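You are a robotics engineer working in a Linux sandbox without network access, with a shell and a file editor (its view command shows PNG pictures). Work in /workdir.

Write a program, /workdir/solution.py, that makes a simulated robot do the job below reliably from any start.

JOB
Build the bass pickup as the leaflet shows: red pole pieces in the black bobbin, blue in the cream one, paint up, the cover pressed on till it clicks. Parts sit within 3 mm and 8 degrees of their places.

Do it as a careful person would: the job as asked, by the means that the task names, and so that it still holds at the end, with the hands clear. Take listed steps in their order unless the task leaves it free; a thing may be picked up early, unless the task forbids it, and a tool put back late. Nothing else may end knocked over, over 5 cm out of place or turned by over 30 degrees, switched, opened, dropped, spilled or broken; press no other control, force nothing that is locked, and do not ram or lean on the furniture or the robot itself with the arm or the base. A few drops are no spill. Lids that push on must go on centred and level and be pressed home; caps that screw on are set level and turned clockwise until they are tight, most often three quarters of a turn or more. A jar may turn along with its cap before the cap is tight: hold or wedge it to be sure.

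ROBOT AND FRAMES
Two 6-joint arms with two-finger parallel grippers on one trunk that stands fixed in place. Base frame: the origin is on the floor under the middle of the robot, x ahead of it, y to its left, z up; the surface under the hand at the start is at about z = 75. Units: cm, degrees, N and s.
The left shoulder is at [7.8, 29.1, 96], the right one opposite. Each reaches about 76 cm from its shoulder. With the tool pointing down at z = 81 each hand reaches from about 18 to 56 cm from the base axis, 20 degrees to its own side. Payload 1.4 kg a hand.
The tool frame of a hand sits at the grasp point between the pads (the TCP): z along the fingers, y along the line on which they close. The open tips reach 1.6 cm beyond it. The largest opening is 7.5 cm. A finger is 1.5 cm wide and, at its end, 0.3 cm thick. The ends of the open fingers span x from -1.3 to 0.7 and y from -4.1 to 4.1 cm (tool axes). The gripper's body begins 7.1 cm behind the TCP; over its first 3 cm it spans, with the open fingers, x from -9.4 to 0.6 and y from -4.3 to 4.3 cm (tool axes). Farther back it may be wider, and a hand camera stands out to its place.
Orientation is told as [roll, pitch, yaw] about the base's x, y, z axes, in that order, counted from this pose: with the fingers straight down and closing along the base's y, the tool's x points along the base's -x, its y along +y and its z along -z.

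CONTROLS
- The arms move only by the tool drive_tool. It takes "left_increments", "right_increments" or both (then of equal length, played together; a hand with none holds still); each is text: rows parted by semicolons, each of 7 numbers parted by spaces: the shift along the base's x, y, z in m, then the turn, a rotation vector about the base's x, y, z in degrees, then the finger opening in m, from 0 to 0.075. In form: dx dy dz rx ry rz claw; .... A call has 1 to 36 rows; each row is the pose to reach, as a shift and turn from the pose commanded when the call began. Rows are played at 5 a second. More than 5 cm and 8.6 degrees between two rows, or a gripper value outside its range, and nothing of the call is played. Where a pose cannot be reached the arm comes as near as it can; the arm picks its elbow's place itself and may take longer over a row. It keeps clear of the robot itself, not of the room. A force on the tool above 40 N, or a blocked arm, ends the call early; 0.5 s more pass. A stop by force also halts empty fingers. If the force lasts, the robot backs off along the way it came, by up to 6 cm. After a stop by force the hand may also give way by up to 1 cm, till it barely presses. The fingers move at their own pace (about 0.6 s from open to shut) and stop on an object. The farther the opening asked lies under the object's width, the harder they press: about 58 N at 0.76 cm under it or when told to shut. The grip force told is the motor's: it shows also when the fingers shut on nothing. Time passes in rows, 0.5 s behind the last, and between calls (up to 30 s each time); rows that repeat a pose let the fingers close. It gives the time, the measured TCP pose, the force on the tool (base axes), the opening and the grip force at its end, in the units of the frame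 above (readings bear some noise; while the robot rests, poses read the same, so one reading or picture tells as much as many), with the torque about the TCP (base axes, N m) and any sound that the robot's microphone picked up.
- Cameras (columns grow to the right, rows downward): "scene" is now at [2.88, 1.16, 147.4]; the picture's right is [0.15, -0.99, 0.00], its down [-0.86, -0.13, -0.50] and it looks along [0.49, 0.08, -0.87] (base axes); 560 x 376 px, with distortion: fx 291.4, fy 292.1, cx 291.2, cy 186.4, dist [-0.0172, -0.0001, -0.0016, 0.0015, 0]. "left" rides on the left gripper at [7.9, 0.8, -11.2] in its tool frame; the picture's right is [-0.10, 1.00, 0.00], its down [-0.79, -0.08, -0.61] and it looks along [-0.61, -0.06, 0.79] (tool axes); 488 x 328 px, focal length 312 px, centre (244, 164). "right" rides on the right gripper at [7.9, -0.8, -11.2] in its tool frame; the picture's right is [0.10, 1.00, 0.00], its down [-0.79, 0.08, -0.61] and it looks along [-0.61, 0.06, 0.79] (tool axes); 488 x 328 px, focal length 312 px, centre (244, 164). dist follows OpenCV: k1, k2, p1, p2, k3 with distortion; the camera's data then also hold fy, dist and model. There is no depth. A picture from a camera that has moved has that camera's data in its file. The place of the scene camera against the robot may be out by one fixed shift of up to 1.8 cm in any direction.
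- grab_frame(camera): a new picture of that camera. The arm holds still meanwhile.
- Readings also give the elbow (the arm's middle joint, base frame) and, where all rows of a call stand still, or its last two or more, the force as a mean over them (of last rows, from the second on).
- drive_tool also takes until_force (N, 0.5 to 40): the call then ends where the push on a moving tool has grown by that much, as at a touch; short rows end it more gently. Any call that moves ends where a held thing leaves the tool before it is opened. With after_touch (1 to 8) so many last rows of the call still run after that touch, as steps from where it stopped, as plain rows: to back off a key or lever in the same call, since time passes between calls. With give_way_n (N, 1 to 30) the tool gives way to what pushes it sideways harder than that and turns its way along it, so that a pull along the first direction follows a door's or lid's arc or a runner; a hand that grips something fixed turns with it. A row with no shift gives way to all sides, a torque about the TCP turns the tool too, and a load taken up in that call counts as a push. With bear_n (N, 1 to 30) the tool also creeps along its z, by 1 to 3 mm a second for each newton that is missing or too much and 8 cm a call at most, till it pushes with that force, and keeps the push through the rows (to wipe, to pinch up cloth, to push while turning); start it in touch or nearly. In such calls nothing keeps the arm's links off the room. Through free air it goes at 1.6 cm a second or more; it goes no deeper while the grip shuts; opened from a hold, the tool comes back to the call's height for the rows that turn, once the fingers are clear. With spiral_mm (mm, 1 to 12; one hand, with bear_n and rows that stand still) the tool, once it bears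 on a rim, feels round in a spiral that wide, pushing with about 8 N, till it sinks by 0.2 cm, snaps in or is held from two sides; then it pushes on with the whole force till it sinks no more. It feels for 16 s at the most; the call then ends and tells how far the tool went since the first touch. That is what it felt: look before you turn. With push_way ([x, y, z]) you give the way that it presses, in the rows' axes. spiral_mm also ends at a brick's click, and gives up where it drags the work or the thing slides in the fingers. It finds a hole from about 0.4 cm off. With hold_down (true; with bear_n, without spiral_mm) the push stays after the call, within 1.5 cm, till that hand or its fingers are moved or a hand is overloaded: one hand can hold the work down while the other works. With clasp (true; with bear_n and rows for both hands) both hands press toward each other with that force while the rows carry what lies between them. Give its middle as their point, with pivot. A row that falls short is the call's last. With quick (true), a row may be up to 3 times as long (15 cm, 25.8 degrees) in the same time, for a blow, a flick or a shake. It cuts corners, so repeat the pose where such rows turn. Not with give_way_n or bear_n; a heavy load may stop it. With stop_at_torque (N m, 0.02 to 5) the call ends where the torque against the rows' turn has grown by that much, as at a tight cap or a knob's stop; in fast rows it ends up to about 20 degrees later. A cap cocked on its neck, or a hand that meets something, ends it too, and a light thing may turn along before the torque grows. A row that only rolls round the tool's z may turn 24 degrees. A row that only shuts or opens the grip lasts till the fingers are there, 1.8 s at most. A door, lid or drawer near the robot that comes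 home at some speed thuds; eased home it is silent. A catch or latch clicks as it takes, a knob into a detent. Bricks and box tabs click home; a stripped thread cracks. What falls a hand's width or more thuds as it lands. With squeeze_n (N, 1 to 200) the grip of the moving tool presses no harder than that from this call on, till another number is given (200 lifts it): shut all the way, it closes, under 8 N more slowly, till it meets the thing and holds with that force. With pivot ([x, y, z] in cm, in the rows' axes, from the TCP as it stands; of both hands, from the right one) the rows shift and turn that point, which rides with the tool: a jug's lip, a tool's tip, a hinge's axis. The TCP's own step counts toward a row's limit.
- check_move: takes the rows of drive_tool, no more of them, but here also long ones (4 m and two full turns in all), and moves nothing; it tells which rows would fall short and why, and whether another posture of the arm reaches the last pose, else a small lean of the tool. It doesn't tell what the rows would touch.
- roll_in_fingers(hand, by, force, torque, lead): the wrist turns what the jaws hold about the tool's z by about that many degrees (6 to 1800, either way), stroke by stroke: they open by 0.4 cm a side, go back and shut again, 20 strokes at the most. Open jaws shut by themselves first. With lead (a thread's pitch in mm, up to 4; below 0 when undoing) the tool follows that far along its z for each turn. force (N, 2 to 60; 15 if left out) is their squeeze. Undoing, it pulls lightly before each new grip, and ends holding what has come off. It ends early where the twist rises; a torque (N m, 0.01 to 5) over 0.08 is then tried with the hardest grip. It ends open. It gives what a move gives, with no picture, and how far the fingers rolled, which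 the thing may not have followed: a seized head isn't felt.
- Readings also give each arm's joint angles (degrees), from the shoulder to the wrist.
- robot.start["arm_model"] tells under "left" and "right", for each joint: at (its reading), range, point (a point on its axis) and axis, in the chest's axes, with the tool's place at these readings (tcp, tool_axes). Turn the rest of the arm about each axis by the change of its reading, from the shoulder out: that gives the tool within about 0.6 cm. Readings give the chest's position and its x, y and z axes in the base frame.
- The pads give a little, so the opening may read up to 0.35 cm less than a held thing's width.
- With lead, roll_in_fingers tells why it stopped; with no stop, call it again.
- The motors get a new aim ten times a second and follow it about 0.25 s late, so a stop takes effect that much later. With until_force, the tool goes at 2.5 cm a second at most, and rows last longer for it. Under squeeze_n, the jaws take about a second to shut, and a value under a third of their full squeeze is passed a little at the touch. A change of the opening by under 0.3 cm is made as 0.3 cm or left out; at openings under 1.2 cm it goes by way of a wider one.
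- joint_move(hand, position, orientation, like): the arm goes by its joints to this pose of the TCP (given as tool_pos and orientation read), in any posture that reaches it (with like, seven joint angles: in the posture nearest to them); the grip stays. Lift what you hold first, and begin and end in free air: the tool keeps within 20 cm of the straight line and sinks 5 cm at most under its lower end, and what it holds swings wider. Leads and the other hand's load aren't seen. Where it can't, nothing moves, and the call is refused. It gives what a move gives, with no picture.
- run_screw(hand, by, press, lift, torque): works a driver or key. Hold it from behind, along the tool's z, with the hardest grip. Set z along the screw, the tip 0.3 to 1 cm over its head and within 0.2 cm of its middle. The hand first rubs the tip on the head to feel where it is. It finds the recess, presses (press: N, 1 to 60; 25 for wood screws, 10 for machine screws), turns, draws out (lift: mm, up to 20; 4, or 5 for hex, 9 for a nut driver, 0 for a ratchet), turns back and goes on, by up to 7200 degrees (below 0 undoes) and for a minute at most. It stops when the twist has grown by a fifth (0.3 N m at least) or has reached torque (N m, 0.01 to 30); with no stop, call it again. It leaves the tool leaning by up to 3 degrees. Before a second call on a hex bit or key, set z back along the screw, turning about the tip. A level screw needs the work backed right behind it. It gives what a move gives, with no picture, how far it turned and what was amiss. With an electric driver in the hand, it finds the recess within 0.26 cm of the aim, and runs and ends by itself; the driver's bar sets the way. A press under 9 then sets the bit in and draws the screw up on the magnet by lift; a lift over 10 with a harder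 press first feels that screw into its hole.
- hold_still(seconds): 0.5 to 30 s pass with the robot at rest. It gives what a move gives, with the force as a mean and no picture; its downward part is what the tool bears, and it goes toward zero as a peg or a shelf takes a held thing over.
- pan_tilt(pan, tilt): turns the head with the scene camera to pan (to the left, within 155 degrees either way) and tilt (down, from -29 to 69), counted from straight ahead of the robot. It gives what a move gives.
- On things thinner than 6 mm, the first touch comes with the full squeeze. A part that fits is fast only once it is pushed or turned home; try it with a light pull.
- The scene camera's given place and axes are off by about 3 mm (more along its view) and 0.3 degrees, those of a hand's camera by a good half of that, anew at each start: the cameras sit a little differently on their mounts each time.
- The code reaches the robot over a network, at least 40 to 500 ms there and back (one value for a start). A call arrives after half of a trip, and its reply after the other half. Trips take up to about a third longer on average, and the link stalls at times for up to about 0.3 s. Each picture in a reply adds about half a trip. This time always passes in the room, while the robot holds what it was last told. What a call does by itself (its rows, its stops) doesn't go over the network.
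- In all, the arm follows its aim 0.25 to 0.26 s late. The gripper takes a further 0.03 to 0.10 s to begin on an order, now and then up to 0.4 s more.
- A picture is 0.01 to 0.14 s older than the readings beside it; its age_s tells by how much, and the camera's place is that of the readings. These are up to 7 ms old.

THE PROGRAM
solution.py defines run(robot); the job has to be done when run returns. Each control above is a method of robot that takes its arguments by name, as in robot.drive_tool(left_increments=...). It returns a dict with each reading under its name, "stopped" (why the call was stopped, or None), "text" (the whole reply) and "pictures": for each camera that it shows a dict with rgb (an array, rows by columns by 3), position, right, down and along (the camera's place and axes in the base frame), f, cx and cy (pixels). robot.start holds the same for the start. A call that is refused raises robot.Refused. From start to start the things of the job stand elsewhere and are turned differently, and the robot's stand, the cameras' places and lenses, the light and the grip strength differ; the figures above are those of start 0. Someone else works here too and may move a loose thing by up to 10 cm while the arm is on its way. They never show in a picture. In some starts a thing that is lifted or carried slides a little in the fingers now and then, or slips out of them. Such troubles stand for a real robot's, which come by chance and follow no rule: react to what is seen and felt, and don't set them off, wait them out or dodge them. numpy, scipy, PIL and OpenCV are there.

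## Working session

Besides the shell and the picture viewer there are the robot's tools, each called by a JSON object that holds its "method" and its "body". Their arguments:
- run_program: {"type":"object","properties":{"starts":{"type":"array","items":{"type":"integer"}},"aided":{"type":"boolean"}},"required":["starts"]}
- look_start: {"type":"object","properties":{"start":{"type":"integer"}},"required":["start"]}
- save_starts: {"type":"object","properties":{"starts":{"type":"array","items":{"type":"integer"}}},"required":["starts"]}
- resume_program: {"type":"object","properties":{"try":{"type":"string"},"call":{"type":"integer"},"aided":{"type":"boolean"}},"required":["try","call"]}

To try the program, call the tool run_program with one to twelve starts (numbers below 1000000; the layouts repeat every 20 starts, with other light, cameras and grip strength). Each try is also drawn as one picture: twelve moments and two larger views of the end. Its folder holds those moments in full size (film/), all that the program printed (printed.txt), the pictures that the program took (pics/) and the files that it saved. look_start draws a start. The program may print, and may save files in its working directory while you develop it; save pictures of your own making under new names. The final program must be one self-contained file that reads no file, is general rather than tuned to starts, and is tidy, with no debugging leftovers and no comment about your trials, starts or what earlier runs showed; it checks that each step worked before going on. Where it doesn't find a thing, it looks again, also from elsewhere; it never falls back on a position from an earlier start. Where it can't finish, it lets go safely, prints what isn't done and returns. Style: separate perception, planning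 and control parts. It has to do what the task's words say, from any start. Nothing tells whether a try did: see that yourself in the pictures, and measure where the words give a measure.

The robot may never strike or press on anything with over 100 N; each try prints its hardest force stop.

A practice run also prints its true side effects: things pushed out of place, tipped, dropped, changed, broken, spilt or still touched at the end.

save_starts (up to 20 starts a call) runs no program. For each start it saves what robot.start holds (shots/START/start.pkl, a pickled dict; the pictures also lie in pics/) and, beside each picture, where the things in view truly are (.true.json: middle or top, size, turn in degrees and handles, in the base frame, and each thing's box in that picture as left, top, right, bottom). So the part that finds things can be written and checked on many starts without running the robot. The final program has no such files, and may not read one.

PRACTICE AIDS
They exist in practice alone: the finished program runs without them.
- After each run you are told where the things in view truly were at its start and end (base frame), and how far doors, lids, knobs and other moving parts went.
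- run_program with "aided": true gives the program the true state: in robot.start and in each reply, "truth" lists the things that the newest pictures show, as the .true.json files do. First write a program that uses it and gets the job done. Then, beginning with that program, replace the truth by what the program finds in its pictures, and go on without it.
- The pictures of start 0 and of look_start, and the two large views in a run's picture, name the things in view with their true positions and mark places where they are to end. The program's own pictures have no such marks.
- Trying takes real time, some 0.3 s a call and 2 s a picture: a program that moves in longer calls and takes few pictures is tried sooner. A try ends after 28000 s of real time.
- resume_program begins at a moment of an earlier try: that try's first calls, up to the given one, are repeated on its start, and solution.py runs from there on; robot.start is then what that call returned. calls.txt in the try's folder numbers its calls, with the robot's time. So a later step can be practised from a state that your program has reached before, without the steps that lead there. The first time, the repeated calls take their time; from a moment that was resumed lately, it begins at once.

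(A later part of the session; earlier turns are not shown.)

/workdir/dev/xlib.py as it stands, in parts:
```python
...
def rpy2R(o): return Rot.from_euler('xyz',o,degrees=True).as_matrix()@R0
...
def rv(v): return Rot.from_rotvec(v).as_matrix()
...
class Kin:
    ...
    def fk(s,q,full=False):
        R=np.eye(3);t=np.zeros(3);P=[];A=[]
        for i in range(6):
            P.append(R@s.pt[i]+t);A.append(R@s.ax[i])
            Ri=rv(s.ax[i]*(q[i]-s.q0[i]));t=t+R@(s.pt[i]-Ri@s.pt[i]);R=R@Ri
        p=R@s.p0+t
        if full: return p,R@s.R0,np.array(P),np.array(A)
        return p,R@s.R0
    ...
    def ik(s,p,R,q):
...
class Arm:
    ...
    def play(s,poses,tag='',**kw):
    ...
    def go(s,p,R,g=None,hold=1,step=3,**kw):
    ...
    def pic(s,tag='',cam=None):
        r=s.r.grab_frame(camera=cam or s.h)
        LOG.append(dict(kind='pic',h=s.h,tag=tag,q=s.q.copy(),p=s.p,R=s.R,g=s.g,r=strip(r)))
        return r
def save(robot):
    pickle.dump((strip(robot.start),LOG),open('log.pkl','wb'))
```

```bash
cd /workdir; ls runs/004_start10; cat > tmp/an1.py <<'E'
import sys; sys.path.insert(0,'dev')
from xlib import *
st,LOG=pickle.load(open('runs/004_start10/log.pkl','rb'))
k=Kin(st,'left')
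def camT(p): return Rot.from_matrix(np.c_[p['right'],p['down'],p['along']]).as_matrix(),np.array(p['position'])
Rc,pc=camT(st['pictures']['left']); p,R=k.fk(k.q0)
Rm=R.T@Rc; tm=R.T@(pc-p); print(Rm.round(4),tm)
ref=None
for i,l in enumerate(LOG):
    if l['kind']!='pic': continue
    Rc,pc=camT(l['r']['pictures']['left']); R=Rc@Rm.T; p=pc-R@tm
    q,_=k.ik(p,R,l['q'])
    g=cv2.cvtColor(l['r']['pictures']['left']['rgb'],cv2.COLOR_RGB2GRAY)
    if ref is None:
        ref=(l['q'],q,g);print('q0',np.degrees(l['q']).round(2),'err',np.degrees(q-l['q']).round(3))
        pts=cv2.goodFeaturesToTrack(g[:150],40,0.05,8)
        P0=(Rc,pc)
        # back-project to z=76.2
        d=(Rc@np.c_[(pts[:,0]-[244,164])/312.3,np.ones(len(pts))].T).T
        X=pc+d*((76.2-pc[2])/d[:,2])[:,None]
    n,s_,e=cv2.calcOpticalFlowPyrLK(ref[2],g,pts,None)
    Y=(X-pc)@Rc; pred=Y[:,:2]/Y[:,2:]*312.3+[244,164]
    if l['tag']=='first': continue
    j=int(l['tag'][1])
    m=LOG[i-1]['r']
    print(l['tag'],'%.2f %.3f'%(np.degrees(l['q']-ref[0])[j],np.degrees(q-ref[0])[j]),'px pred',np.median(pred-pts[:,0],0).round(1),'seen',np.median(n[:,0]-pts[:,0],0).round(1), np.degrees(q-l['q']).round(2) if i%24==0 else '')
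E
python3 tmp/an1.py
```

```text
calls.txt
film
film.png
log.pkl
pics
printed.txt
solution.py
[[-9.890e-02 -7.871e-01 -6.089e-01]
 [ 9.951e-01 -7.790e-02 -6.090e-02]
 [ 5.000e-04 -6.119e-01  7.909e-01]] [  7.87971514   0.70862705 -11.26929621]
q0 [33.86 47.42 69.02 58.7  91.2  13.81] err [-0.117 -0.389  0.42   0.126 -0.58   0.351]
j0 0.12 -0.079 px pred [ 0.4 -0.1] seen [ 0.1 -0.1] 
j0 0.24 -0.044 px pred [ 0.9 -0.1] seen [ 0.2 -0.1] 
j0 0.36 0.231 px pred [ 4.4 -1.2] seen [ 4.  -1.1] 
j0 0.48 0.408 px pred [ 6.4 -1.1] seen [ 5.4 -1. ] 
j0 0.60 0.463 px pred [ 7.2 -2.6] seen [ 6.2 -2.1] 
j0 0.72 0.497 px pred [ 7.6 -2.7] seen [ 6.6 -1.4] 
j0 0.84 0.661 px pred [ 9.6 -1.7] seen [ 8.6 -0.9] 
j0 0.96 0.723 px pred [10.2 -0.1] seen [9.3 0.4] 
j0 0.84 0.689 px pred [ 9.7 -0. ] seen [9.  0.8] 
j0 0.72 0.608 px pred [8.2 2.9] seen [9.1 3.1] 
j0 0.60 0.578 px pred [7.8 2.9] seen [9.2 3.2] [-0.02 -0.15  0.44  0.03 -0.52  0.26]
j0 0.48 0.425 px pred [6.1 1.6] seen [8.9 2.2] 
j0 0.36 0.320 px pred [4.7 3. ] seen [7.6 3.6] 
j0 0.24 0.211 px pred [3.4 2.6] seen [6.3 3.1] 
j0 0.12 0.070 px pred [1.6 1.3] seen [5.  2.3] 
j0 0.00 -0.038 px pred [ 1.3 -5.9] seen [ 3.1 -4.9] 
j0 -0.12 -0.039 px pred [ 1.3 -5.8] seen [ 3.3 -5. ] 
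j0 -0.24 -0.222 px pred [-0.9 -5.8] seen [ 1.5 -5.3] 
j0 -0.36 -0.320 px pred [-2.1 -5.8] seen [ 0.6 -6. ] 
j0 -0.48 -0.446 px pred [-3.7 -5.8] seen [ 0.1 -6. ] 
j0 -0.36 -0.447 px pred [-3.7 -5.8] seen [-0.1 -5.7] 
j0 -0.24 -0.354 px pred [-2.6 -5.6] seen [-0.2 -5.7] 
j0 -0.12 -0.193 px pred [-0.8 -5.1] seen [-0.2 -5.5] [-0.07  0.06 -0.35  0.07 -0.45  0.16]
j0 -0.00 -0.138 px pred [-0.4 -4. ] seen [-0.3 -4.1] 
j1 0.12 0.026 px pred [ 0.1 -0.5] seen [-0.2 -0.8] 
j1 0.24 0.020 px pred [-0.6 -0.5] seen [-0.1 -1. ] 
j1 0.36 0.070 px pred [ 0.2 -0.5] seen [-0.3 -1.4] 
j1 0.48 0.205 px pred [-0.3  3. ] seen [-0.6  2.4] 
j1 0.60 0.208 px pred [-0.1  5.3] seen [-0.6  5. ] 
j1 0.72 0.338 px pred [0.1 3.6] seen [0.  2.1] 
j1 0.84 0.721 px pred [0.5 4.7] seen [0.1 3.3] 
j1 0.96 0.734 px pred [0.4 4.6] seen [0.5 3. ] 
j1 0.84 0.717 px pred [-0.2  4.7] seen [0.1 3.1] 
j1 0.72 0.814 px pred [1.1 1.4] seen [ 0.4 -0.2] 
j1 0.60 0.733 px pred [-0.2 10.1] seen [-0.4 10.3] [ 0.02  0.13  0.3   0.1  -0.38  0.16]
j1 0.48 0.714 px pred [-0.1  7. ] seen [-0.1  7.4] 
j1 0.36 0.704 px pred [-0.2  6.6] seen [-0.2  7.1] 
j1 0.24 0.679 px pred [-0.1  2.1] seen [0.2 1.8] 
j1 0.12 0.354 px pred [-1.   4.6] seen [-0.3  5.9] 
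j1 -0.00 0.318 px pred [-0.9  3.7] seen [-0.2  5.1] 
j1 -0.12 0.277 px pred [-1.3  3.4] seen [-0.4  4.6] 
j1 -0.24 0.192 px pred [-1.   1.4] seen [0.2 2.5] 
j1 -0.36 0.012 px pred [ 0.3 -1.9] seen [ 0.3 -0.5] 
j1 -0.48 -0.115 px pred [-0.3 -2.8] seen [ 0.2 -1.6] 
j1 -0.36 -0.116 px pred [-0.2 -3.1] seen [ 0.2 -1.5] 
j1 -0.24 -0.311 px pred [-1.2  1.2] seen [-0.1  2.6] 
j1 -0.12 -0.267 px pred [-0.4 -2. ] seen [ 0.5 -2. ] [-0.05 -0.15  0.43 -0.33 -0.34  0.15]
j1 -0.00 -0.261 px pred [-0.6 -1.8] seen [ 0.4 -1.7] 
j2 0.12 0.652 px pred [-0.9  0.9] seen [0.  1.1] 
j2 0.24 0.620 px pred [-1.   0.7] seen [0. 1.] 
j2 0.36 0.540 px pred [-0.5  0.1] seen [-0.  -0.4] 
j2 0.48 0.724 px pred [-1.  3.] seen [-0.3  3. ] 
j2 0.60 0.785 px pred [-1.1  3.3] seen [-0.   3.4] 
j2 0.72 0.558 px pred [-0.4  3.1] seen [-0.3  1.4] 
j2 0.84 0.602 px pred [-1.2  3.8] seen [-0.3  3.3] 
j2 0.96 0.979 px pred [-1.   8.3] seen [-0.7  8. ] 
j2 0.84 1.015 px pred [-1.   8.6] seen [-0.7  8.2] 
j2 0.72 0.713 px pred [-1.5  5.6] seen [-0.6  4.7] 
j2 0.60 0.384 px pred [-0.2  2.8] seen [-0.2  1.3] [ 0.06  0.   -0.22  0.02 -0.26  0.16]
j2 0.48 0.445 px pred [-0.3  4.1] seen [-0.2  4.2] 
j2 0.36 0.319 px pred [-0.8  2.9] seen [-0.   2.8] 
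j2 0.24 0.301 px pred [-0.7  2.7] seen [-0.3  2.2] 
j2 0.12 0.011 px pred [-0.1 -1.5] seen [ 0.1 -1.6] 
j2 0.00 -0.006 px pred [-0.5 -2.2] seen [ 0.1 -1.7] 
j2 -0.12 -0.292 px pred [ 0.  -4.3] seen [ 0.  -3.4] 
j2 -0.24 -0.275 px pred [-2.2 -5.1] seen [ 0.3 -4. ] 
j2 -0.36 -0.388 px pred [-1.2 -6.2] seen [ 0.3 -4.7] 
j2 -0.48 -0.706 px pred [ 0.4 -9.5] seen [ 0.1 -8.3] 
j2 -0.36 -0.111 px pred [-0.2 -3.3] seen [ 0.2 -2.4] 
j2 -0.24 -0.119 px pred [-0.2 -3.2] seen [ 0.2 -1.8] 
j2 -0.12 0.381 px pred [-0.3  1.5] seen [-0.6  2.3] [ 0.06 -0.06  0.5  -0.06 -0.21  0.17]
j2 0.00 0.460 px pred [-1.   1.4] seen [-0.   2.4] 
j3 0.30 -0.037 px pred [-1.3 -0.7] seen [-0.1 -0.7] 
j3 0.60 0.250 px pred [-0.2  1.8] seen [-0.1  1.4] 
j3 0.90 0.647 px pred [-1.3  3.5] seen [-0.6  3. ] 
j3 1.20 0.527 px pred [-2.3  6.8] seen [-1.1  7. ] 
j3 1.50 0.999 px pred [-1.7  6.8] seen [-0.9  5.9] 
j3 1.80 1.186 px pred [-2.7  9.1] seen [-1.2  7.9] 
j3 2.10 1.337 px pred [-2.8 11.4] seen [-1.4 11.4] 
j3 2.40 1.680 px pred [-4.1 13.6] seen [-1.9 13.3] 
j3 2.10 1.804 px pred [-4.4 12.1] seen [-2.1 10.2] 
j3 1.80 1.777 px pred [-2.7 10.1] seen [-1.5  8.1] 
j3 1.50 1.743 px pred [-2.4  8. ] seen [-1.3  7.1] [ 0.03 -0.05 -0.19  0.24 -0.22  0.11]
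j3 1.20 1.671 px pred [-2.5  7.2] seen [-1.4  6.6] 
j3 0.90 1.468 px pred [-3.4  6. ] seen [-1.5  5.7] 
j3 0.60 1.246 px pred [-2.3  4.2] seen [-1.3  4.5] 
j3 0.30 0.999 px pred [-2.8  0.6] seen [-0.6  0.6] 
j3 -0.00 0.553 px pred [-1.3 -0.2] seen [-0.4  0.1] 
j3 -0.30 0.355 px pred [-1.8 -3.6] seen [-0.5 -2.7] 
j3 -0.60 0.019 px pred [-0.6 -4.2] seen [ 0.1 -3.9] 
j3 -0.90 -0.091 px pred [-1.1 -6.8] seen [-0.1 -4.6] 
j3 -1.20 -0.452 px pred [-0.7 -9.3] seen [ 0.3 -7.2] 
j3 -0.90 -0.756 px pred [-1.2 -5.2] seen [ 0.3 -2.9] 
j3 -0.60 -0.780 px pred [ 0.6 -7.8] seen [-1.4 -6.2] 
j3 -0.30 -0.543 px pred [-0.6 -6.2] seen [ 0.8 -5.7] [-0.09  0.12 -0.1  -0.24 -0.24  0.12]
j3 -0.00 -0.577 px pred [-1.4 -2.8] seen [ 0.2 -1.3] 
j4 0.30 -0.170 px pred [-1.5 -2.5] seen [ 0.2 -4.1] 
j4 0.60 -0.165 px pred [-2.  -0.5] seen [-0.3 -0. ] 
j4 0.90 0.370 px pred [-4.6 -3.2] seen [-3.6 -3.6] 
j4 1.20 0.845 px pred [-8.2  0.3] seen [-7.   0.7] 
j4 1.50 0.861 px pred [-9.9 -0.1] seen [-7.1  0.7] 
j4 1.80 1.294 px pred [-12.5   2. ] seen [-10.3   3.1] 
j4 2.10 1.736 px pred [-14.2   1.8] seen [-13.8   2.6] 
j4 2.40 1.719 px pred [-16.6   1.3] seen [-13.4   1.8] 
j4 2.10 1.731 px pred [-15.1   0.7] seen [-13.4   0.6] 
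j4 1.80 1.676 px pred [-14.1  -6.5] seen [-12.4  -7.6] 
j4 1.50 1.668 px pred [-12.1  -6.1] seen [-12.6  -7.2] [ 0.05 -0.02 -0.12 -0.1   0.17  0.13]
j4 1.20 1.556 px pred [-14.5  -2.3] seen [-13.3  -2.2] 
j4 0.90 1.555 px pred [-13.2  -2.1] seen [-13.3  -1.8] 
j4 0.60 0.978 px pred [-9.5 -5.7] seen [-8.7 -3.4] 
j4 0.30 0.976 px pred [-8.1 -5.8] seen [-8.6 -6.6] 
j4 0.00 0.467 px pred [-5.8  0.9] seen [-6.2  1.5] 
j4 -0.30 0.466 px pred [-5.8  0.9] seen [-5.9  1.3] 
j4 -0.60 -0.050 px pred [-2.5  0.6] seen [-2.6  1.9] 
j4 -0.90 -0.595 px pred [0.3 1.2] seen [0.4 2. ] 
j4 -1.20 -0.632 px pred [1.5 1.1] seen [0.5 1.9] 
j4 -0.90 -0.636 px pred [1.6 1. ] seen [0.6 1.7] 
j4 -0.60 -0.562 px pred [ 1.7 -5.6] seen [ 1.5 -6. ] 
j4 -0.30 -0.564 px pred [-0.1 -5.7] seen [ 1.4 -6.1] [-0.19  0.04 -0.41  0.11 -0.26  0.07]
j4 -0.00 -0.432 px pred [ 0.8 -5.6] seen [ 0.7 -6. ] 
j5 0.30 0.127 px pred [ 0.8 -5.4] seen [ 0.7 -4.6] 
j5 0.60 0.160 px pred [0.8 0.5] seen [1.1 0.4] 
j5 0.90 0.166 px pred [0.9 0.1] seen [0.8 0.2] 
j5 1.20 0.717 px pred [ 1.7 -3.7] seen [ 0.5 -3.7] 
j5 1.50 1.071 px pred [-0.2 -0.7] seen [1.  0.1] 
j5 1.80 1.081 px pred [-0.2 -0.6] seen [1.1 0.2] 
j5 2.10 1.663 px pred [ 1.4 -3.1] seen [ 0.  -2.8] 
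j5 2.40 1.669 px pred [ 1.4 -3.1] seen [ 0.3 -2.9] 
j5 2.10 1.673 px pred [ 1.3 -3. ] seen [ 0.4 -2.4] 
j5 1.80 1.674 px pred [ 1.3 -3. ] seen [ 0.3 -2.6] 
j5 1.50 1.611 px pred [0.5 0.9] seen [0.7 1.7] [ 0.02 -0.01  0.26 -0.03 -0.27  0.11]
j5 1.20 1.610 px pred [0.5 0.9] seen [0.3 1.6] 
j5 0.90 1.530 px pred [ 1.1 -3.8] seen [ 1.6 -4.1] 
j5 0.60 0.978 px pred [0.1 2.1] seen [0.4 3.3] 
j5 0.30 0.981 px pred [0.2 2.3] seen [0.4 3.2] 
j5 0.00 0.452 px pred [-0.   2.2] seen [0.2 2.9] 
j5 -0.30 0.437 px pred [-0.1  1.9] seen [0.  2.8] 
j5 -0.60 -0.169 px pred [-0.7  1.6] seen [0.1 2. ] 
j5 -0.90 -0.177 px pred [-0.7  1.3] seen [-0.   1.9] 
j5 -1.20 -0.690 px pred [-0.7  0.9] seen [-0.1  1.4] 
j5 -0.90 -0.698 px pred [-0.7  0.8] seen [-0.1  1.9] 
j5 -0.60 -0.691 px pred [-1.2 -7.2] seen [ 0.  -6.6] 
j5 -0.30 -0.545 px pred [ 0.2 -6.8] seen [ 0.1 -7.2] [ 0.06  0.03 -0.46  0.06 -0.23 -0.24]
j5 -0.00 -0.540 px pred [ 0.2 -6.6] seen [ 0.2 -6.3] 
```

```bash
cd /workdir; cat > dev/x2.py <<'E'
def show(L,r,tag):
    q,_=L.k.ik(np.array(r['left_tool_pos']),rpy2R(r['left_orientation']),L.q)
    print('%-8s t=%.1f'%(tag,r['time']),np.round(np.array(r['left_tool_pos'])-L.p,2),np.degrees(q-L.q).round(2),r['left_wrist_force'])
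def run(robot):
  try:
    L=Arm(robot,'left');Rr=Arm(robot,'right')
    Rr.go([28,-32,100],rpy2R([0,0,0]))
    r=L.go([42,5,84],rpy2R([0,-5,-20]),g=0.03,hold=3);show(L,r,'arrive')
    for i in range(5): show(L,robot.hold_still(seconds=0.5),'hold.5')
    for i in range(3): show(L,robot.hold_still(seconds=3),'hold3')
    for i in range(8): show(L,L.play([(L.p,L.R)]),'zero1')
    for i in range(4): show(L,robot.hold_still(seconds=0.5),'hold.5')
    for i in range(6): show(L,L.play([(L.p,L.R)]*6),'zero6')
    for i in range(10): show(L,L.go(L.p+[0,0,-0.03],L.R,hold=0),'dz.3mm')
    for i in range(4): show(L,robot.hold_still(seconds=0.5),'hold.5')
    for i in range(10): show(L,L.go(L.p+[0,0,-0.03],L.R,hold=4),'dz.3mm h4')
    for i in range(3): show(L,Rr.go(Rr.p+[0,0,1],Rr.R,hold=0),'other')
    for i in range(4):
        show(L,L.go(L.p+[0,0,2],L.R,hold=0),'up2')
        show(L,L.go(L.p+[0,0,-2],L.R,hold=0,step=0.2),'dn2slow')
  finally: save(robot)
E
cat dev/xlib.py dev/x2.py > solution.py
```

```text
(no output)
```

{"method": "run_program", "body": {"starts": [10], "aided": true}}

```text
start 10: the program ran to its end; ended at 104 s after 63 calls; force stops 0; side effects: none; picture: runs/005_start10/film.png
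truly, at the start (base frame, cm): wound bobbin middle [50.4, 19.5, 76.6], turned -90.0 degrees; pole piece middle [36.3, 17.5, 77.0], turned 175.0 degrees; pole piece middle [49.3, 28.8, 77.0], turned -75.0 degrees; pole piece middle [47.4, 18.2, 77.0], turned -148.0 degrees; pole piece middle [51.5, 6.5, 77.0], turned 56.0 degrees; wound bobbin middle [43.5, 26.9, 76.6], turned -115.0 degrees; pole piece middle [32.5, -20.6, 76.1], turned 45.0 degrees; pole piece middle [50.6, 2.9, 77.0], turned 107.0 degrees; pole piece middle [39.5, -28.4, 76.1], turned -104.0 degrees; pole piece middle [48.2, -22.9, 77.0], turned 30.0 degrees; pickup cover middle [48.2, -13.5, 77.0], turned -90.0 degrees; pickup baseplate middle [44.2, 3.0, 76.9], turned -90.0 degrees; pickup work board middle [44.2, 3.0, 75.9], turned -90.0 degrees; paper roll middle [62.5, 20.5, 77.8], turned 180.0 degrees; pickup leaflet middle [65.0, -14.5, 88.1], turned -89.0 degrees; staple strip middle [63.0, 29.0, 75.5], turned -90.0 degrees
truly, at the end (base frame, cm): wound bobbin middle [50.4, 19.5, 76.6], turned -90.0 degrees; pole piece middle [36.3, 17.5, 77.0], turned 175.0 degrees; pole piece middle [49.3, 28.8, 77.0], turned -75.0 degrees; pole piece middle [47.4, 18.2, 77.0], turned -148.0 degrees; pole piece middle [51.5, 6.5, 77.0], turned 56.0 degrees; wound bobbin middle [43.5, 26.9, 76.6], turned -115.0 degrees; pole piece middle [32.5, -20.6, 76.1], turned 45.0 degrees; pole piece middle [50.6, 2.9, 77.0], turned 107.0 degrees; pole piece middle [39.5, -28.4, 76.1], turned -104.0 degrees; pole piece middle [48.2, -22.9, 77.0], turned 30.0 degrees; pickup cover middle [48.2, -13.5, 77.0], turned -90.0 degrees; pickup baseplate middle [44.2, 3.0, 76.9], turned -90.0 degrees; pickup work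 board middle [44.2, 3.0, 75.9], turned -90.0 degrees; paper roll middle [62.5, 20.5, 77.8], turned 180.0 degrees; pickup leaflet middle [65.0, -14.5, 88.1], turned -89.0 degrees; paper ream middle [55.8, 4.1, 42.2], turned -91.0 degrees
  0.31] [0.7, -0.9, 2.2]
dz.3mm   t=59.4 [-0.16 -0.03  0.2 ] [-0.08 -0.23 -0.01  0.42 -0.53  0.32] [1.5, 0.1, 2.9]
dz.3mm   t=60.5 [-0.13  0.02  0.22] [-0.16 -0.25 -0.03  0.45 -0.54  0.25] [0.1, 0.3, 1.7]
hold.5   t=61.9 [-0.15 -0.02  0.2 ] [-0.1  -0.23 -0.03  0.43 -0.53  0.3 ] [-0.6, 0.8, 2.3]
hold.5   t=63.2 [-0.15 -0.02  0.19] [-0.1  -0.22 -0.01  0.41 -0.53  0.3 ] [-1.1, 1.1, 2.6]
hold.5   t=64.7 [-0.17 -0.01  0.17] [-0.1  -0.27  0.11  0.33 -0.53  0.31] [-0.8, 0.4, 0.8]
hold.5   t=66.1 [-0.17 -0.01  0.16] [-0.1  -0.26  0.13  0.31 -0.53  0.31] [-1.0, 1.1, 2.8]
dz.3mm h4 t=67.9 [-0.17  0.    0.18] [-0.07 -0.26  0.07  0.38 -0.44  0.24] [-1.1, 0.4, 1.3]
dz.3mm h4 t=69.8 [-0.18  0.    0.2 ] [-0.06 -0.29  0.09  0.4  -0.44  0.24] [0.1, 1.4, 1.2]
dz.3mm h4 t=71.6 [-0.14  0.    0.15] [-0.13 -0.21  0.05  0.33 -0.53  0.27] [0.9, -0.6, 2.9]
dz.3mm h4 t=73.5 [-0.14  0.01  0.17] [-0.1  -0.2  -0.    0.4  -0.44  0.21] [-0.4, -0.7, 1.8]
dz.3mm h4 t=75.4 [-0.14 -0.02  0.16] [-0.1  -0.18 -0.02  0.37 -0.54  0.2 ] [0.9, -0.9, 1.8]
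dz.3mm h4 t=77.2 [-0.16 -0.03  0.2 ] [-0.04 -0.21 -0.06  0.47 -0.44  0.26] [1.0, -1.1, 2.6]
dz.3mm h4 t=79.1 [-0.14 -0.02  0.2 ] [-0.09 -0.31  0.12  0.27 -0.52  0.21] [-0.6, 0.1, 1.1]
dz.3mm h4 t=80.9 [-0.14 -0.02  0.22] [-0.07 -0.19 -0.14  0.53 -0.44  0.24] [-1.0, -0.1, 1.6]
dz.3mm h4 t=82.8 [-0.13 -0.03  0.25] [-0.06 -0.17 -0.24  0.61 -0.44  0.24] [-0.9, 1.1, 1.5]
dz.3mm h4 t=84.7 [-0.13 -0.03  0.26] [-0.06 -0.18 -0.25  0.63 -0.44  0.24] [-0.5, 1.5, 2.8]
other    t=85.8 [-0.14 -0.02  0.26] [-0.07 -0.22 -0.19  0.6  -0.44  0.24] [-1.6, 0.0, 1.8]
other    t=86.9 [-0.14 -0.02  0.25] [-0.07 -0.21 -0.17  0.58 -0.44  0.24] [-1.6, 1.4, 1.3]
other    t=88.0 [-0.13 -0.05  0.23] [-0.03 -0.24 -0.08  0.42 -0.41  0.27] [-0.5, -0.1, 1.6]
up2      t=89.2 [ 0.1  -0.16 -0.39] [-0.08  0.28  0.39 -0.98 -0.42  0.21] [1.6, -0.3, -4.1]
dn2slow  t=92.0 [-0.14  0.03  0.25] [-0.12 -0.28 -0.04  0.52 -0.44  0.28] [-0.9, -0.2, 2.5]
up2      t=93.1 [ 0.12 -0.19 -0.37] [-0.1   0.33  0.25 -0.92 -0.52  0.2 ] [1.5, -1.6, -3.4]
dn2slow  t=96.0 [-0.12  0.    0.29] [-0.09 -0.33 -0.07  0.5  -0.42  0.21] [-1.4, -0.2, 3.0]
up2      t=97.1 [ 0.09 -0.19 -0.37] [-0.04  0.3   0.31 -0.92 -0.42  0.16] [1.3, -1.4, -4.1]
dn2slow  t=99.9 [-0.16  0.06  0.25] [-0.13 -0.47  0.29  0.29 -0.42  0.18] [0.5, -0.1, 3.2]
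up2      t=101.0 [ 0.09 -0.16 -0.48] [-0.07  0.3   0.55 -1.17 -0.42  0.22] [1.2, -0.1, -3.4]
dn2slow  t=103.8 [-0.13 -0.01  0.3 ] [-0.08 -0.34 -0.07  0.51 -0.42  0.23] [-0.6, 0.4, 2.9]
```

```bash
cd /workdir; cat runs/005*/printed.txt
```

```text
arrive   t=5.0 [-0.26  0.    0.11] [-0.05 -0.44  0.56  0.05 -0.52  0.45] [-8.1, 5.8, -0.4]
hold.5   t=6.3 [-0.25  0.    0.11] [-0.05 -0.41  0.52  0.07 -0.53  0.35] [-8.0, 5.2, 0.1]
hold.5   t=7.7 [-0.24 -0.01  0.11] [-0.05 -0.38  0.45  0.1  -0.53  0.35] [-7.5, 4.9, 0.4]
hold.5   t=9.1 [-0.24 -0.01  0.1 ] [-0.05 -0.37  0.47  0.08 -0.53  0.35] [-6.5, 5.1, 0.9]
hold.5   t=10.4 [-0.23 -0.01  0.1 ] [-0.06 -0.35  0.43  0.1  -0.53  0.35] [-6.8, 4.0, 0.3]
hold.5   t=11.8 [-0.23 -0.02  0.1 ] [-0.05 -0.34  0.4   0.11 -0.53  0.36] [-5.5, 3.5, 0.1]
hold3    t=15.7 [-0.22 -0.02  0.09] [-0.05 -0.31  0.38  0.11 -0.53  0.35] [-4.4, 3.4, 1.1]
hold3    t=19.5 [-0.21 -0.03  0.08] [-0.05 -0.27  0.33  0.12 -0.53  0.35] [-3.4, 3.7, 1.1]
hold3    t=23.3 [-0.21 -0.03  0.07] [-0.05 -0.26  0.34  0.1  -0.53  0.35] [-2.9, 1.9, 0.3]
zero1    t=24.4 [-0.21 -0.03  0.07] [-0.05 -0.26  0.34  0.1  -0.53  0.35] [-2.4, 1.9, 0.5]
zero1    t=25.5 [-0.21 -0.03  0.07] [-0.05 -0.26  0.34  0.1  -0.53  0.35] [-1.6, 2.4, 1.1]
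zero1    t=26.5 [-0.21 -0.03  0.06] [-0.05 -0.26  0.35  0.08 -0.53  0.35] [-2.5, 1.7, 0.4]
zero1    t=27.6 [-0.21 -0.03  0.06] [-0.05 -0.26  0.35  0.08 -0.53  0.35] [-2.2, 0.8, -0.9]
zero1    t=28.7 [-0.21 -0.03  0.06] [-0.05 -0.26  0.35  0.08 -0.53  0.35] [-2.4, 1.6, 0.3]
zero1    t=29.8 [-0.21 -0.03  0.06] [-0.05 -0.26  0.35  0.08 -0.53  0.35] [-2.6, 1.0, 0.9]
zero1    t=30.8 [-0.19 -0.04  0.07] [-0.05 -0.21  0.24  0.14 -0.53  0.35] [-2.0, 0.9, 0.6]
zero1    t=31.9 [-0.19 -0.04  0.07] [-0.05 -0.21  0.24  0.14 -0.53  0.35] [-2.2, 1.0, 0.1]
hold.5   t=33.3 [-0.18 -0.04  0.07] [-0.06 -0.18  0.2   0.16 -0.53  0.34] [-2.3, 0.7, 0.7]
hold.5   t=34.7 [-0.18 -0.04  0.06] [-0.06 -0.18  0.21  0.14 -0.53  0.34] [-1.9, 1.4, -0.3]
hold.5   t=36.0 [-0.18 -0.04  0.06] [-0.06 -0.18  0.21  0.14 -0.53  0.34] [-1.4, 1.5, 1.0]
hold.5   t=37.4 [-0.18 -0.04  0.06] [-0.06 -0.18  0.21  0.14 -0.53  0.34] [-1.0, 1.1, -0.1]
zero6    t=39.5 [-0.18 -0.03  0.05] [-0.07 -0.19  0.25  0.11 -0.53  0.33] [-1.5, 0.1, 0.7]
zero6    t=41.6 [-0.18 -0.03  0.05] [-0.07 -0.19  0.25  0.11 -0.53  0.33] [-1.8, 0.5, 0.5]
zero6    t=43.7 [-0.18 -0.03  0.05] [-0.07 -0.19  0.25  0.11 -0.53  0.33] [-1.1, 0.8, 1.0]
zero6    t=45.7 [-0.18 -0.03  0.04] [-0.07 -0.18  0.27  0.09 -0.53  0.33] [-0.5, 0.4, 0.8]
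zero6    t=47.8 [-0.18 -0.03  0.04] [-0.07 -0.18  0.27  0.09 -0.53  0.33] [-2.4, 0.9, 1.2]
zero6    t=49.8 [-0.18 -0.03  0.04] [-0.07 -0.18  0.27  0.09 -0.53  0.33] [-1.4, 0.3, 1.0]
dz.3mm   t=50.9 [-0.18 -0.03  0.07] [-0.06 -0.2   0.22  0.15 -0.54  0.24] [-0.5, 0.4, 0.9]
dz.3mm   t=52.0 [-0.16  0.    0.08] [-0.11 -0.21  0.21  0.17 -0.53  0.29] [-3.0, 2.5, 1.0]
dz.3mm   t=53.0 [-0.18 -0.02  0.1 ] [-0.07 -0.23  0.21  0.19 -0.54  0.23] [-2.8, 2.4, 0.5]
dz.3mm   t=54.1 [-0.18 -0.02  0.13] [-0.07 -0.24  0.17  0.25 -0.54  0.23] [-1.9, 1.7, 1.1]
dz.3mm   t=55.1 [-0.14  0.02  0.13] [-0.15 -0.22  0.13  0.27 -0.54  0.25] [-0.4, 0.3, 1.8]
dz.3mm   t=56.2 [-0.14  0.02  0.16] [-0.15 -0.24  0.09  0.33 -0.54  0.25] [0.2, -0.4, 2.6]
dz.3mm   t=57.3 [-0.15  0.02  0.18] [-0.14 -0.27  0.1   0.35 -0.54  0.26] [-0.1, 0.2, 1.0]
dz.3mm   t=58.4 [-0.15 -0.03  0.18] [-0.09 -0.2  -0.03  0.4  -0.53  0.31] [0.7, -0.9, 2.2]
dz.3mm   t=59.4 [-0.16 -0.03  0.2 ] [-0.08 -0.23 -0.01  0.42 -0.53  0.32] [1.5, 0.1, 2.9]
dz.3mm   t=60.5 [-0.13  0.02  0.22] [-0.16 -0.25 -0.03  0.45 -0.54  0.25] [0.1, 0.3, 1.7]
hold.5   t=61.9 [-0.15 -0.02  0.2 ] [-0.1  -0.23 -0.03  0.43 -0.53  0.3 ] [-0.6, 0.8, 2.3]
hold.5   t=63.2 [-0.15 -0.02  0.19] [-0.1  -0.22 -0.01  0.41 -0.53  0.3 ] [-1.1, 1.1, 2.6]
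hold.5   t=64.7 [-0.17 -0.01  0.17] [-0.1  -0.27  0.11  0.33 -0.53  0.31] [-0.8, 0.4, 0.8]
hold.5   t=66.1 [-0.17 -0.01  0.16] [-0.1  -0.26  0.13  0.31 -0.53  0.31] [-1.0, 1.1, 2.8]
dz.3mm h4 t=67.9 [-0.17  0.    0.18] [-0.07 -0.26  0.07  0.38 -0.44  0.24] [-1.1, 0.4, 1.3]
dz.3mm h4 t=69.8 [-0.18  0.    0.2 ] [-0.06 -0.29  0.09  0.4  -0.44  0.24] [0.1, 1.4, 1.2]
dz.3mm h4 t=71.6 [-0.14  0.    0.15] [-0.13 -0.21  0.05  0.33 -0.53  0.27] [0.9, -0.6, 2.9]
dz.3mm h4 t=73.5 [-0.14  0.01  0.17] [-0.1  -0.2  -0.    0.4  -0.44  0.21] [-0.4, -0.7, 1.8]
dz.3mm h4 t=75.4 [-0.14 -0.02  0.16] [-0.1  -0.18 -0.02  0.37 -0.54  0.2 ] [0.9, -0.9, 1.8]
dz.3mm h4 t=77.2 [-0.16 -0.03  0.2 ] [-0.04 -0.21 -0.06  0.47 -0.44  0.26] [1.0, -1.1, 2.6]
dz.3mm h4 t=79.1 [-0.14 -0.02  0.2 ] [-0.09 -0.31  0.12  0.27 -0.52  0.21] [-0.6, 0.1, 1.1]
dz.3mm h4 t=80.9 [-0.14 -0.02  0.22] [-0.07 -0.19 -0.14  0.53 -0.44  0.24] [-1.0, -0.1, 1.6]
dz.3mm h4 t=82.8 [-0.13 -0.03  0.25] [-0.06 -0.17 -0.24  0.61 -0.44  0.24] [-0.9, 1.1, 1.5]
dz.3mm h4 t=84.7 [-0.13 -0.03  0.26] [-0.06 -0.18 -0.25  0.63 -0.44  0.24] [-0.5, 1.5, 2.8]
other    t=85.8 [-0.14 -0.02  0.26] [-0.07 -0.22 -0.19  0.6  -0.44  0.24] [-1.6, 0.0, 1.8]
other    t=86.9 [-0.14 -0.02  0.25] [-0.07 -0.21 -0.17  0.58 -0.44  0.24] [-1.6, 1.4, 1.3]
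other    t=88.0 [-0.13 -0.05  0.23] [-0.03 -0.24 -0.08  0.42 -0.41  0.27] [-0.5, -0.1, 1.6]
up2      t=89.2 [ 0.1  -0.16 -0.39] [-0.08  0.28  0.39 -0.98 -0.42  0.21] [1.6, -0.3, -4.1]
dn2slow  t=92.0 [-0.14  0.03  0.25] [-0.12 -0.28 -0.04  0.52 -0.44  0.28] [-0.9, -0.2, 2.5]
up2      t=93.1 [ 0.12 -0.19 -0.37] [-0.1   0.33  0.25 -0.92 -0.52  0.2 ] [1.5, -1.6, -3.4]
dn2slow  t=96.0 [-0.12  0.    0.29] [-0.09 -0.33 -0.07  0.5  -0.42  0.21] [-1.4, -0.2, 3.0]
up2      t=97.1 [ 0.09 -0.19 -0.37] [-0.04  0.3   0.31 -0.92 -0.42  0.16] [1.3, -1.4, -4.1]
dn2slow  t=99.9 [-0.16  0.06  0.25] [-0.13 -0.47  0.29  0.29 -0.42  0.18] [0.5, -0.1, 3.2]
up2      t=101.0 [ 0.09 -0.16 -0.48] [-0.07  0.3   0.55 -1.17 -0.42  0.22] [1.2, -0.1, -3.4]
dn2slow  t=103.8 [-0.13 -0.01  0.3 ] [-0.08 -0.34 -0.07  0.51 -0.42  0.23] [-0.6, 0.4, 2.9]
```

```bash
cd /workdir; cat > tmp/an2.py <<'E'
import sys; sys.path.insert(0,'dev')
from xlib import *
st,LOG=pickle.load(open('runs/004_start10/log.pkl','rb'))
k=Kin(st,'left')
def camT(p): return Rot.from_matrix(np.c_[p['right'],p['down'],p['along']]).as_matrix(),np.array(p['position'])
Rc,pc=camT(st['pictures']['left']); p,R=k.fk(k.q0)
Rm=R.T@Rc; tm=R.T@(pc-p)
for i,l in list(enumerate(LOG))[-50:-20]:
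    if l['kind']=='pic':
        Rc,pc=camT(l['r']['pictures']['left']); R=Rc@Rm.T; p=pc-R@tm
    else:
        r=l['r'];p=np.array(r['left_tool_pos']);R=rpy2R(r['left_orientation'])
    q,_=k.ik(p,R,l['q'])
    print(l['kind'][:3],l['r'].get('time'),(p-l['p']).round(2),np.degrees(q-l['q']).round(2),l['r'].get('left_joint angles'),l['r'].get('left_wrist_force'))
E
python3 tmp/an2.py; sed -n 250,256p runs/004_start10/calls.txt
```

```text
mov 199.0 [ 0.04 -0.19  0.14] [-0.    0.04 -0.4   0.15 -0.45  0.09] [33.8, 47.4, 0.0, 68.7, 58.8, 90.8, 13.9] [-0.2, 0.0, 0.6]
pic None [ 0.08 -0.17  0.13] [-0.05  0.05 -0.4   0.09 -0.43  0.12] None None
mov 200.6 [ 0.05 -0.17  0.13] [-0.    0.04 -0.39  0.13 -0.45 -0.21] [33.8, 47.5, 0.0, 68.7, 58.8, 90.8, 13.9] [-0.4, 0.2, 1.5]
pic None [ 0.08 -0.15  0.13] [-0.04  0.04 -0.38  0.09 -0.43 -0.17] None None
mov 202.5 [-0.25  0.01 -0.14] [ 0.06  0.01  0.36  0.05 -0.4  -0.43] [33.9, 47.4, 0.0, 69.5, 58.6, 90.8, 14.0] [-2.3, 2.5, -2.3]
pic None [-0.14 -0.03 -0.09] [ 0.03  0.04  0.17 -0.01 -0.4  -0.44] None None
mov 204.1 [-0.17 -0.03 -0.08] [ 0.06  0.    0.21 -0.02 -0.45 -0.73] [33.9, 47.4, 0.0, 69.2, 58.7, 90.8, 14.0] [-3.0, 2.7, -1.7]
pic None [-0.12 -0.02 -0.08] [ 0.03  0.05  0.11  0.01 -0.39 -0.73] None None
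mov 205.7 [-0.01 -0.11  0.06] [ 0.06  0.05 -0.22  0.09 -0.33 -0.55] [33.9, 47.5, 0.0, 68.9, 58.7, 90.9, 14.5] [-6.3, 5.8, -1.3]
pic None [ 0.02 -0.13  0.06] [ 0.05  0.09 -0.3   0.09 -0.33 -0.48] None None
mov 207.3 [-0.07  0.01 -0.05] [-0.05  0.01  0.11 -0.01 -0.35 -0.45] [33.8, 47.4, 0.0, 69.2, 58.7, 90.8, 14.8] [6.1, -5.1, -0.2]
pic None [-0.05  0.04 -0.04] [-0.11 -0.02  0.15 -0.04 -0.37 -0.43] None None
mov 208.9 [-0.07  0.03 -0.05] [-0.05 -0.01  0.16 -0.03 -0.34 -0.65] [33.8, 47.4, 0.0, 69.2, 58.6, 90.8, 14.9] [5.2, -3.6, -0.2]
pic None [-0.06  0.06 -0.04] [-0.1  -0.03  0.18 -0.05 -0.37 -0.72] None None
mov 210.6 [-0.03 -0.11  0.04] [ 0.09  0.02 -0.13  0.04 -0.24 -0.42] [33.9, 47.4, 0.0, 68.9, 58.7, 90.9, 15.5] [-1.7, 2.6, 0.1]
pic None [-0.   -0.09  0.03] [ 0.05  0.04 -0.14  0.01 -0.27 -0.44] None None
mov 212.2 [-0.02 -0.09  0.04] [ 0.09  0.02 -0.13  0.04 -0.24 -0.72] [33.9, 47.4, 0.0, 69.0, 58.7, 90.9, 15.5] [0.5, 1.1, -0.7]
pic None [ 0.   -0.07  0.03] [ 0.04  0.04 -0.14  0.01 -0.26 -0.73] None None
mov 214.0 [-0.03 -0.11  0.03] [ 0.09  0.03 -0.12  0.02 -0.24 -0.42] [33.9, 47.4, 0.0, 69.0, 58.7, 90.9, 15.5] [-0.4, 0.0, 0.3]
pic None [-0.01 -0.09  0.03] [ 0.04  0.05 -0.14  0.02 -0.26 -0.43] None None
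mov 215.5 [-0.03 -0.13  0.03] [ 0.09  0.03 -0.12  0.02 -0.24 -0.12] [33.9, 47.4, 0.0, 69.0, 58.7, 90.9, 15.5] [0.2, 1.3, 0.0]
pic None [-0.01 -0.11  0.03] [ 0.04  0.05 -0.15  0.02 -0.26 -0.13] None None
mov 217.1 [-0.21 -0.08 -0.08] [ 0.14 -0.01  0.24  0.02 -0.23  0.14] [34.0, 47.4, 0.0, 69.3, 58.7, 90.9, 15.5] [5.7, -4.0, -0.5]
pic None [-0.16 -0.02 -0.09] [ 0.02 -0.01  0.26 -0.03 -0.27  0.11] None None
mov 218.7 [-0.2  -0.07 -0.08] [ 0.09 -0.02  0.25  0.01 -0.23  0.49] [33.9, 47.4, 0.0, 69.3, 58.7, 90.9, 15.4] [2.2, -1.2, -0.8]
pic None [-0.16 -0.04 -0.09] [ 0.02 -0.02  0.27 -0.04 -0.26  0.41] None None
mov 220.3 [-0.03 -0.18  0.05] [ 0.06  0.07 -0.24  0.1  -0.25  0.65] [33.9, 47.4, 0.0, 68.9, 58.7, 90.9, 15.4] [-7.0, 4.7, -1.1]
pic None [ 0.01 -0.17  0.06] [ 0.02  0.05 -0.23  0.06 -0.26  0.63] None None
mov 222.0 [-0.11 -0.13 -0.03] [ 0.09 -0.02  0.11 -0.05 -0.22  0.49] [33.9, 47.4, 0.0, 69.2, 58.7, 90.9, 14.9] [4.6, -3.7, -0.6]
pic None [-0.22  0.   -0.11] [ 0.01 -0.08  0.44 -0.05 -0.28  0.38] None None
250 205.7 s drive_tool
251 206.1 s grab_frame
252 207.3 s drive_tool
253 207.7 s grab_frame
254 208.9 s drive_tool
255 209.3 s grab_frame
256 210.6 s drive_tool
```

```bash
cd /workdir; cat > dev/x2.py <<'E'
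def show(L,r,tag):
    q,_=L.k.ik(np.array(r['left_tool_pos']),rpy2R(r['left_orientation']),L.q)
    print('%-8s t=%.1f'%(tag,r['time']),np.round(np.array(r['left_tool_pos'])-L.p,2),np.degrees(q-L.q).round(2),r['left_wrist_force'])
def run(robot):
  try:
    L=Arm(robot,'left');Rr=Arm(robot,'right')
    Rr.go([28,-32,100],rpy2R([0,0,0]))
    r=L.go([42,5,84],rpy2R([0,-5,-20]),g=0.03,hold=3);show(L,r,'arrive')
    for i in range(5): show(L,L.play([(L.p,L.R)]),'zero+pic');L.pic()
    for i in range(6): show(L,L.go(L.p+[0,0.05,0],L.R,hold=0),'dy.5mm')
    for i in range(3): show(L,robot.hold_still(seconds=0.5),'hold.5')
    for i in range(6): show(L,L.go(L.p+[0,0.05,0],L.R,hold=0),'dy+pic');L.pic()
    for i in range(3): show(L,robot.hold_still(seconds=0.5),'hold.5')
    for i in range(6): show(L,L.go(L.p,rv([0,0,0.005])@L.R,hold=0),'rz')
    for i in range(4): show(L,robot.hold_still(seconds=0.5),'hold.5')
    for i in range(4): show(L,L.play([(L.p,L.R)]),'zero1')
    for i in range(6): show(L,L.go(L.p,rv([0,0,0.005])@L.R,hold=4),'rz h4')
  finally: save(robot)
E
cat dev/xlib.py dev/x2.py > solution.py
```

```text
(no output)
```

{"method": "run_program", "body": {"starts": [10]}}

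```text
start 10: the program ran to its end; ended at 66 s after 56 calls; force stops 0; side effects: none; picture: runs/006_start10/film.png
truly, at the start (base frame, cm): wound bobbin middle [50.4, 19.5, 76.6], turned -90.0 degrees; pole piece middle [36.3, 17.5, 77.0], turned 175.0 degrees; pole piece middle [49.3, 28.8, 77.0], turned -75.0 degrees; pole piece middle [47.4, 18.2, 77.0], turned -148.0 degrees; pole piece middle [51.5, 6.5, 77.0], turned 56.0 degrees; wound bobbin middle [43.5, 26.9, 76.6], turned -115.0 degrees; pole piece middle [32.5, -20.6, 76.1], turned 45.0 degrees; pole piece middle [50.6, 2.9, 77.0], turned 107.0 degrees; pole piece middle [39.5, -28.4, 76.1], turned -104.0 degrees; pole piece middle [48.2, -22.9, 77.0], turned 30.0 degrees; pickup cover middle [48.2, -13.5, 77.0], turned -90.0 degrees; pickup baseplate middle [44.2, 3.0, 76.9], turned -90.0 degrees; pickup work board middle [44.2, 3.0, 75.9], turned -90.0 degrees; paper roll middle [62.5, 20.5, 77.8], turned 180.0 degrees; pickup leaflet middle [65.0, -14.5, 88.1], turned -89.0 degrees; staple strip middle [63.0, 29.0, 75.5], turned -90.0 degrees
truly, at the end (base frame, cm): wound bobbin middle [50.4, 19.5, 76.6], turned -90.0 degrees; pole piece middle [36.3, 17.5, 77.0], turned 175.0 degrees; pole piece middle [49.3, 28.8, 77.0], turned -75.0 degrees; pole piece middle [47.4, 18.2, 77.0], turned -148.0 degrees; pole piece middle [51.5, 6.5, 77.0], turned 56.0 degrees; wound bobbin middle [43.5, 26.9, 76.6], turned -115.0 degrees; pole piece middle [32.5, -20.6, 76.1], turned 45.0 degrees; pole piece middle [50.6, 2.9, 77.0], turned 107.0 degrees; pole piece middle [39.5, -28.4, 76.1], turned -104.0 degrees; pole piece middle [48.2, -22.9, 77.0], turned 30.0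 degrees; pickup cover middle [48.2, -13.5, 77.0], turned -90.0 degrees; pickup baseplate middle [44.2, 3.0, 76.9], turned -90.0 degrees; pickup work board middle [44.2, 3.0, 75.9], turned -90.0 degrees; paper roll middle [62.5, 20.5, 77.8], turned 180.0 degrees; pickup leaflet middle [65.0, -14.5, 88.1], turned -89.0 degrees; paper ream middle [55.8, 4.1, 42.2], turned -91.0 degrees
.2, -3.1, -0.7]
dy+pic   t=28.0 [-0.25 -0.06 -0.15] [ 0.01  0.17  0.1   0.22 -0.49  0.52] [3.2, -3.6, -0.5]
dy+pic   t=29.6 [-0.24 -0.1  -0.14] [ 0.04  0.24 -0.05  0.3  -0.49  0.55] [3.4, -3.3, -0.9]
dy+pic   t=31.4 [-0.26 -0.05 -0.2 ] [ 0.03  0.3   0.    0.32 -0.41  0.54] [8.1, -5.5, -0.6]
dy+pic   t=33.1 [-0.25 -0.1  -0.2 ] [ 0.08  0.39 -0.16  0.39 -0.41  0.59] [6.4, -5.1, -0.6]
hold.5   t=35.0 [-0.25 -0.09 -0.19] [ 0.07  0.37 -0.15  0.4  -0.41  0.58] [6.3, -4.4, -0.6]
hold.5   t=36.4 [-0.25 -0.08 -0.18] [ 0.06  0.35 -0.14  0.4  -0.41  0.57] [6.0, -5.3, -0.8]
hold.5   t=37.8 [-0.25 -0.08 -0.18] [ 0.06  0.35 -0.14  0.4  -0.41  0.57] [4.7, -5.1, -1.8]
rz       t=38.9 [-0.25 -0.08 -0.18] [ 0.07  0.36 -0.15  0.4  -0.43  0.3 ] [6.2, -3.5, 0.0]
rz       t=39.9 [-0.25 -0.08 -0.17] [ 0.09  0.36 -0.17  0.42 -0.46  0.03] [-0.8, -0.3, -3.5]
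rz       t=41.0 [-0.23 -0.07 -0.16] [ 0.09  0.28 -0.06  0.29 -0.45 -0.16] [-1.1, -1.2, -2.1]
rz       t=42.2 [-0.22 -0.07 -0.15] [ 0.1   0.3  -0.12  0.32 -0.47 -0.44] [-0.2, 0.1, -1.3]
rz       t=43.4 [-0.27  0.   -0.19] [ 0.05  0.23  0.11  0.26 -0.5  -0.47] [9.3, -6.0, -1.9]
rz       t=44.5 [-0.26  0.01 -0.19] [ 0.04  0.24  0.09  0.26 -0.52 -0.66] [7.5, -4.6, -0.7]
hold.5   t=45.8 [-0.26  0.01 -0.18] [ 0.04  0.23  0.08  0.28 -0.52 -0.66] [6.1, -4.5, -0.7]
hold.5   t=47.2 [-0.26  0.02 -0.18] [ 0.03  0.22  0.1   0.27 -0.52 -0.67] [6.4, -4.2, -1.2]
hold.5   t=48.5 [-0.26  0.02 -0.17] [ 0.03  0.21  0.09  0.29 -0.52 -0.67] [5.6, -5.4, -1.4]
hold.5   t=49.9 [-0.26  0.02 -0.16] [ 0.03  0.21  0.08  0.31 -0.52 -0.67] [5.0, -4.0, -0.8]
zero1    t=51.0 [-0.25  0.03 -0.16] [ 0.02  0.21  0.07  0.31 -0.52 -0.69] [4.1, -3.3, -1.8]
zero1    t=52.1 [-0.25  0.03 -0.15] [ 0.02  0.21  0.05  0.33 -0.52 -0.69] [4.7, -2.1, 0.4]
zero1    t=53.1 [-0.25  0.03 -0.15] [ 0.02  0.21  0.05  0.33 -0.52 -0.69] [4.2, -3.6, -0.8]
zero1    t=54.2 [-0.25  0.03 -0.14] [ 0.02  0.2   0.04  0.35 -0.52 -0.69] [4.8, -3.3, -1.6]
rz h4    t=56.0 [-0.24  0.03 -0.15] [-0.01  0.22  0.03  0.34 -0.51 -0.5 ] [2.9, -2.2, -1.2]
rz h4    t=58.0 [-0.22  0.04 -0.14] [-0.03  0.13  0.16  0.2  -0.48 -0.41] [3.3, -2.6, -0.1]
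rz h4    t=59.8 [-0.22  0.04 -0.14] [-0.01  0.14  0.14  0.2  -0.5  -0.68] [2.6, -1.9, -0.7]
rz h4    t=61.8 [-0.25  0.03 -0.12] [ 0.    0.07  0.22  0.2  -0.49 -0.45] [1.4, -0.9, -0.3]
rz h4    t=63.7 [-0.23  0.04 -0.11] [-0.03  0.08  0.17  0.23 -0.48 -0.37] [2.8, -3.2, -0.8]
rz h4    t=65.6 [-0.22  0.05 -0.11] [-0.03  0.1   0.15  0.24 -0.51 -0.65] [2.3, -2.0, -0.9]
```

```bash
cd /workdir; head -20 runs/006*/printed.txt
```

```text
arrive   t=5.0 [-0.23  0.    0.11] [-0.09 -0.38  0.46  0.1  -0.51  0.62] [-8.2, 5.8, -0.4]
zero+pic t=6.0 [-0.22  0.    0.11] [-0.09 -0.36  0.42  0.12 -0.51  0.61] [-7.9, 6.2, 0.4]
zero+pic t=7.7 [-0.21 -0.01  0.11] [-0.09 -0.33  0.36  0.15 -0.51  0.61] [-7.0, 4.9, 0.2]
zero+pic t=9.4 [-0.21 -0.01  0.11] [-0.09 -0.33  0.36  0.15 -0.51  0.61] [-6.8, 4.6, -0.4]
zero+pic t=11.0 [-0.2  -0.02  0.11] [-0.09 -0.29  0.3   0.17 -0.51  0.62] [-5.7, 3.3, 0.5]
zero+pic t=12.6 [-0.2  -0.02  0.1 ] [-0.09 -0.28  0.31  0.15 -0.51  0.62] [-5.9, 3.6, 0.9]
dy.5mm   t=14.1 [-0.23  0.    0.07] [-0.09 -0.25  0.33  0.2  -0.53  0.61] [3.1, -1.9, 1.2]
dy.5mm   t=15.2 [-0.18 -0.05  0.06] [-0.08 -0.07  0.02  0.32 -0.53  0.63] [-0.3, 0.6, 1.3]
dy.5mm   t=16.4 [-0.17 -0.07  0.05] [-0.06 -0.01 -0.05  0.34 -0.53  0.64] [-0.8, -0.1, 1.5]
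dy.5mm   t=17.4 [-0.29  0.03 -0.06] [-0.06 -0.1   0.38  0.22 -0.49  0.55] [4.6, -4.1, -0.1]
dy.5mm   t=18.5 [-0.28 -0.03 -0.07] [-0.01  0.02  0.2   0.28 -0.48  0.6 ] [4.5, -3.4, 0.3]
dy.5mm   t=19.7 [-0.28 -0.01 -0.09] [-0.04  0.11  0.09  0.39 -0.51  0.57] [7.0, -5.3, -0.5]
hold.5   t=21.1 [-0.32  0.01 -0.14] [-0.02  0.03  0.35  0.21 -0.52  0.49] [6.8, -5.8, -1.3]
hold.5   t=22.4 [-0.32  0.01 -0.13] [-0.02  0.02  0.34  0.23 -0.52  0.49] [6.7, -4.2, -0.1]
hold.5   t=23.8 [-0.32  0.01 -0.13] [-0.02  0.02  0.34  0.23 -0.52  0.49] [7.2, -4.7, -0.6]
dy+pic   t=24.9 [-0.32 -0.04 -0.13] [ 0.03  0.09  0.21  0.29 -0.51  0.54] [6.2, -4.2, -1.8]
dy+pic   t=26.4 [-0.25 -0.01 -0.15] [-0.04  0.1   0.23  0.16 -0.49  0.47] [4.2, -3.1, -0.7]
dy+pic   t=28.0 [-0.25 -0.06 -0.15] [ 0.01  0.17  0.1   0.22 -0.49  0.52] [3.2, -3.6, -0.5]
dy+pic   t=29.6 [-0.24 -0.1  -0.14] [ 0.04  0.24 -0.05  0.3  -0.49  0.55] [3.4, -3.3, -0.9]
dy+pic   t=31.4 [-0.26 -0.05 -0.2 ] [ 0.03  0.3   0.    0.32 -0.41  0.54] [8.1, -5.5, -0.6]
```

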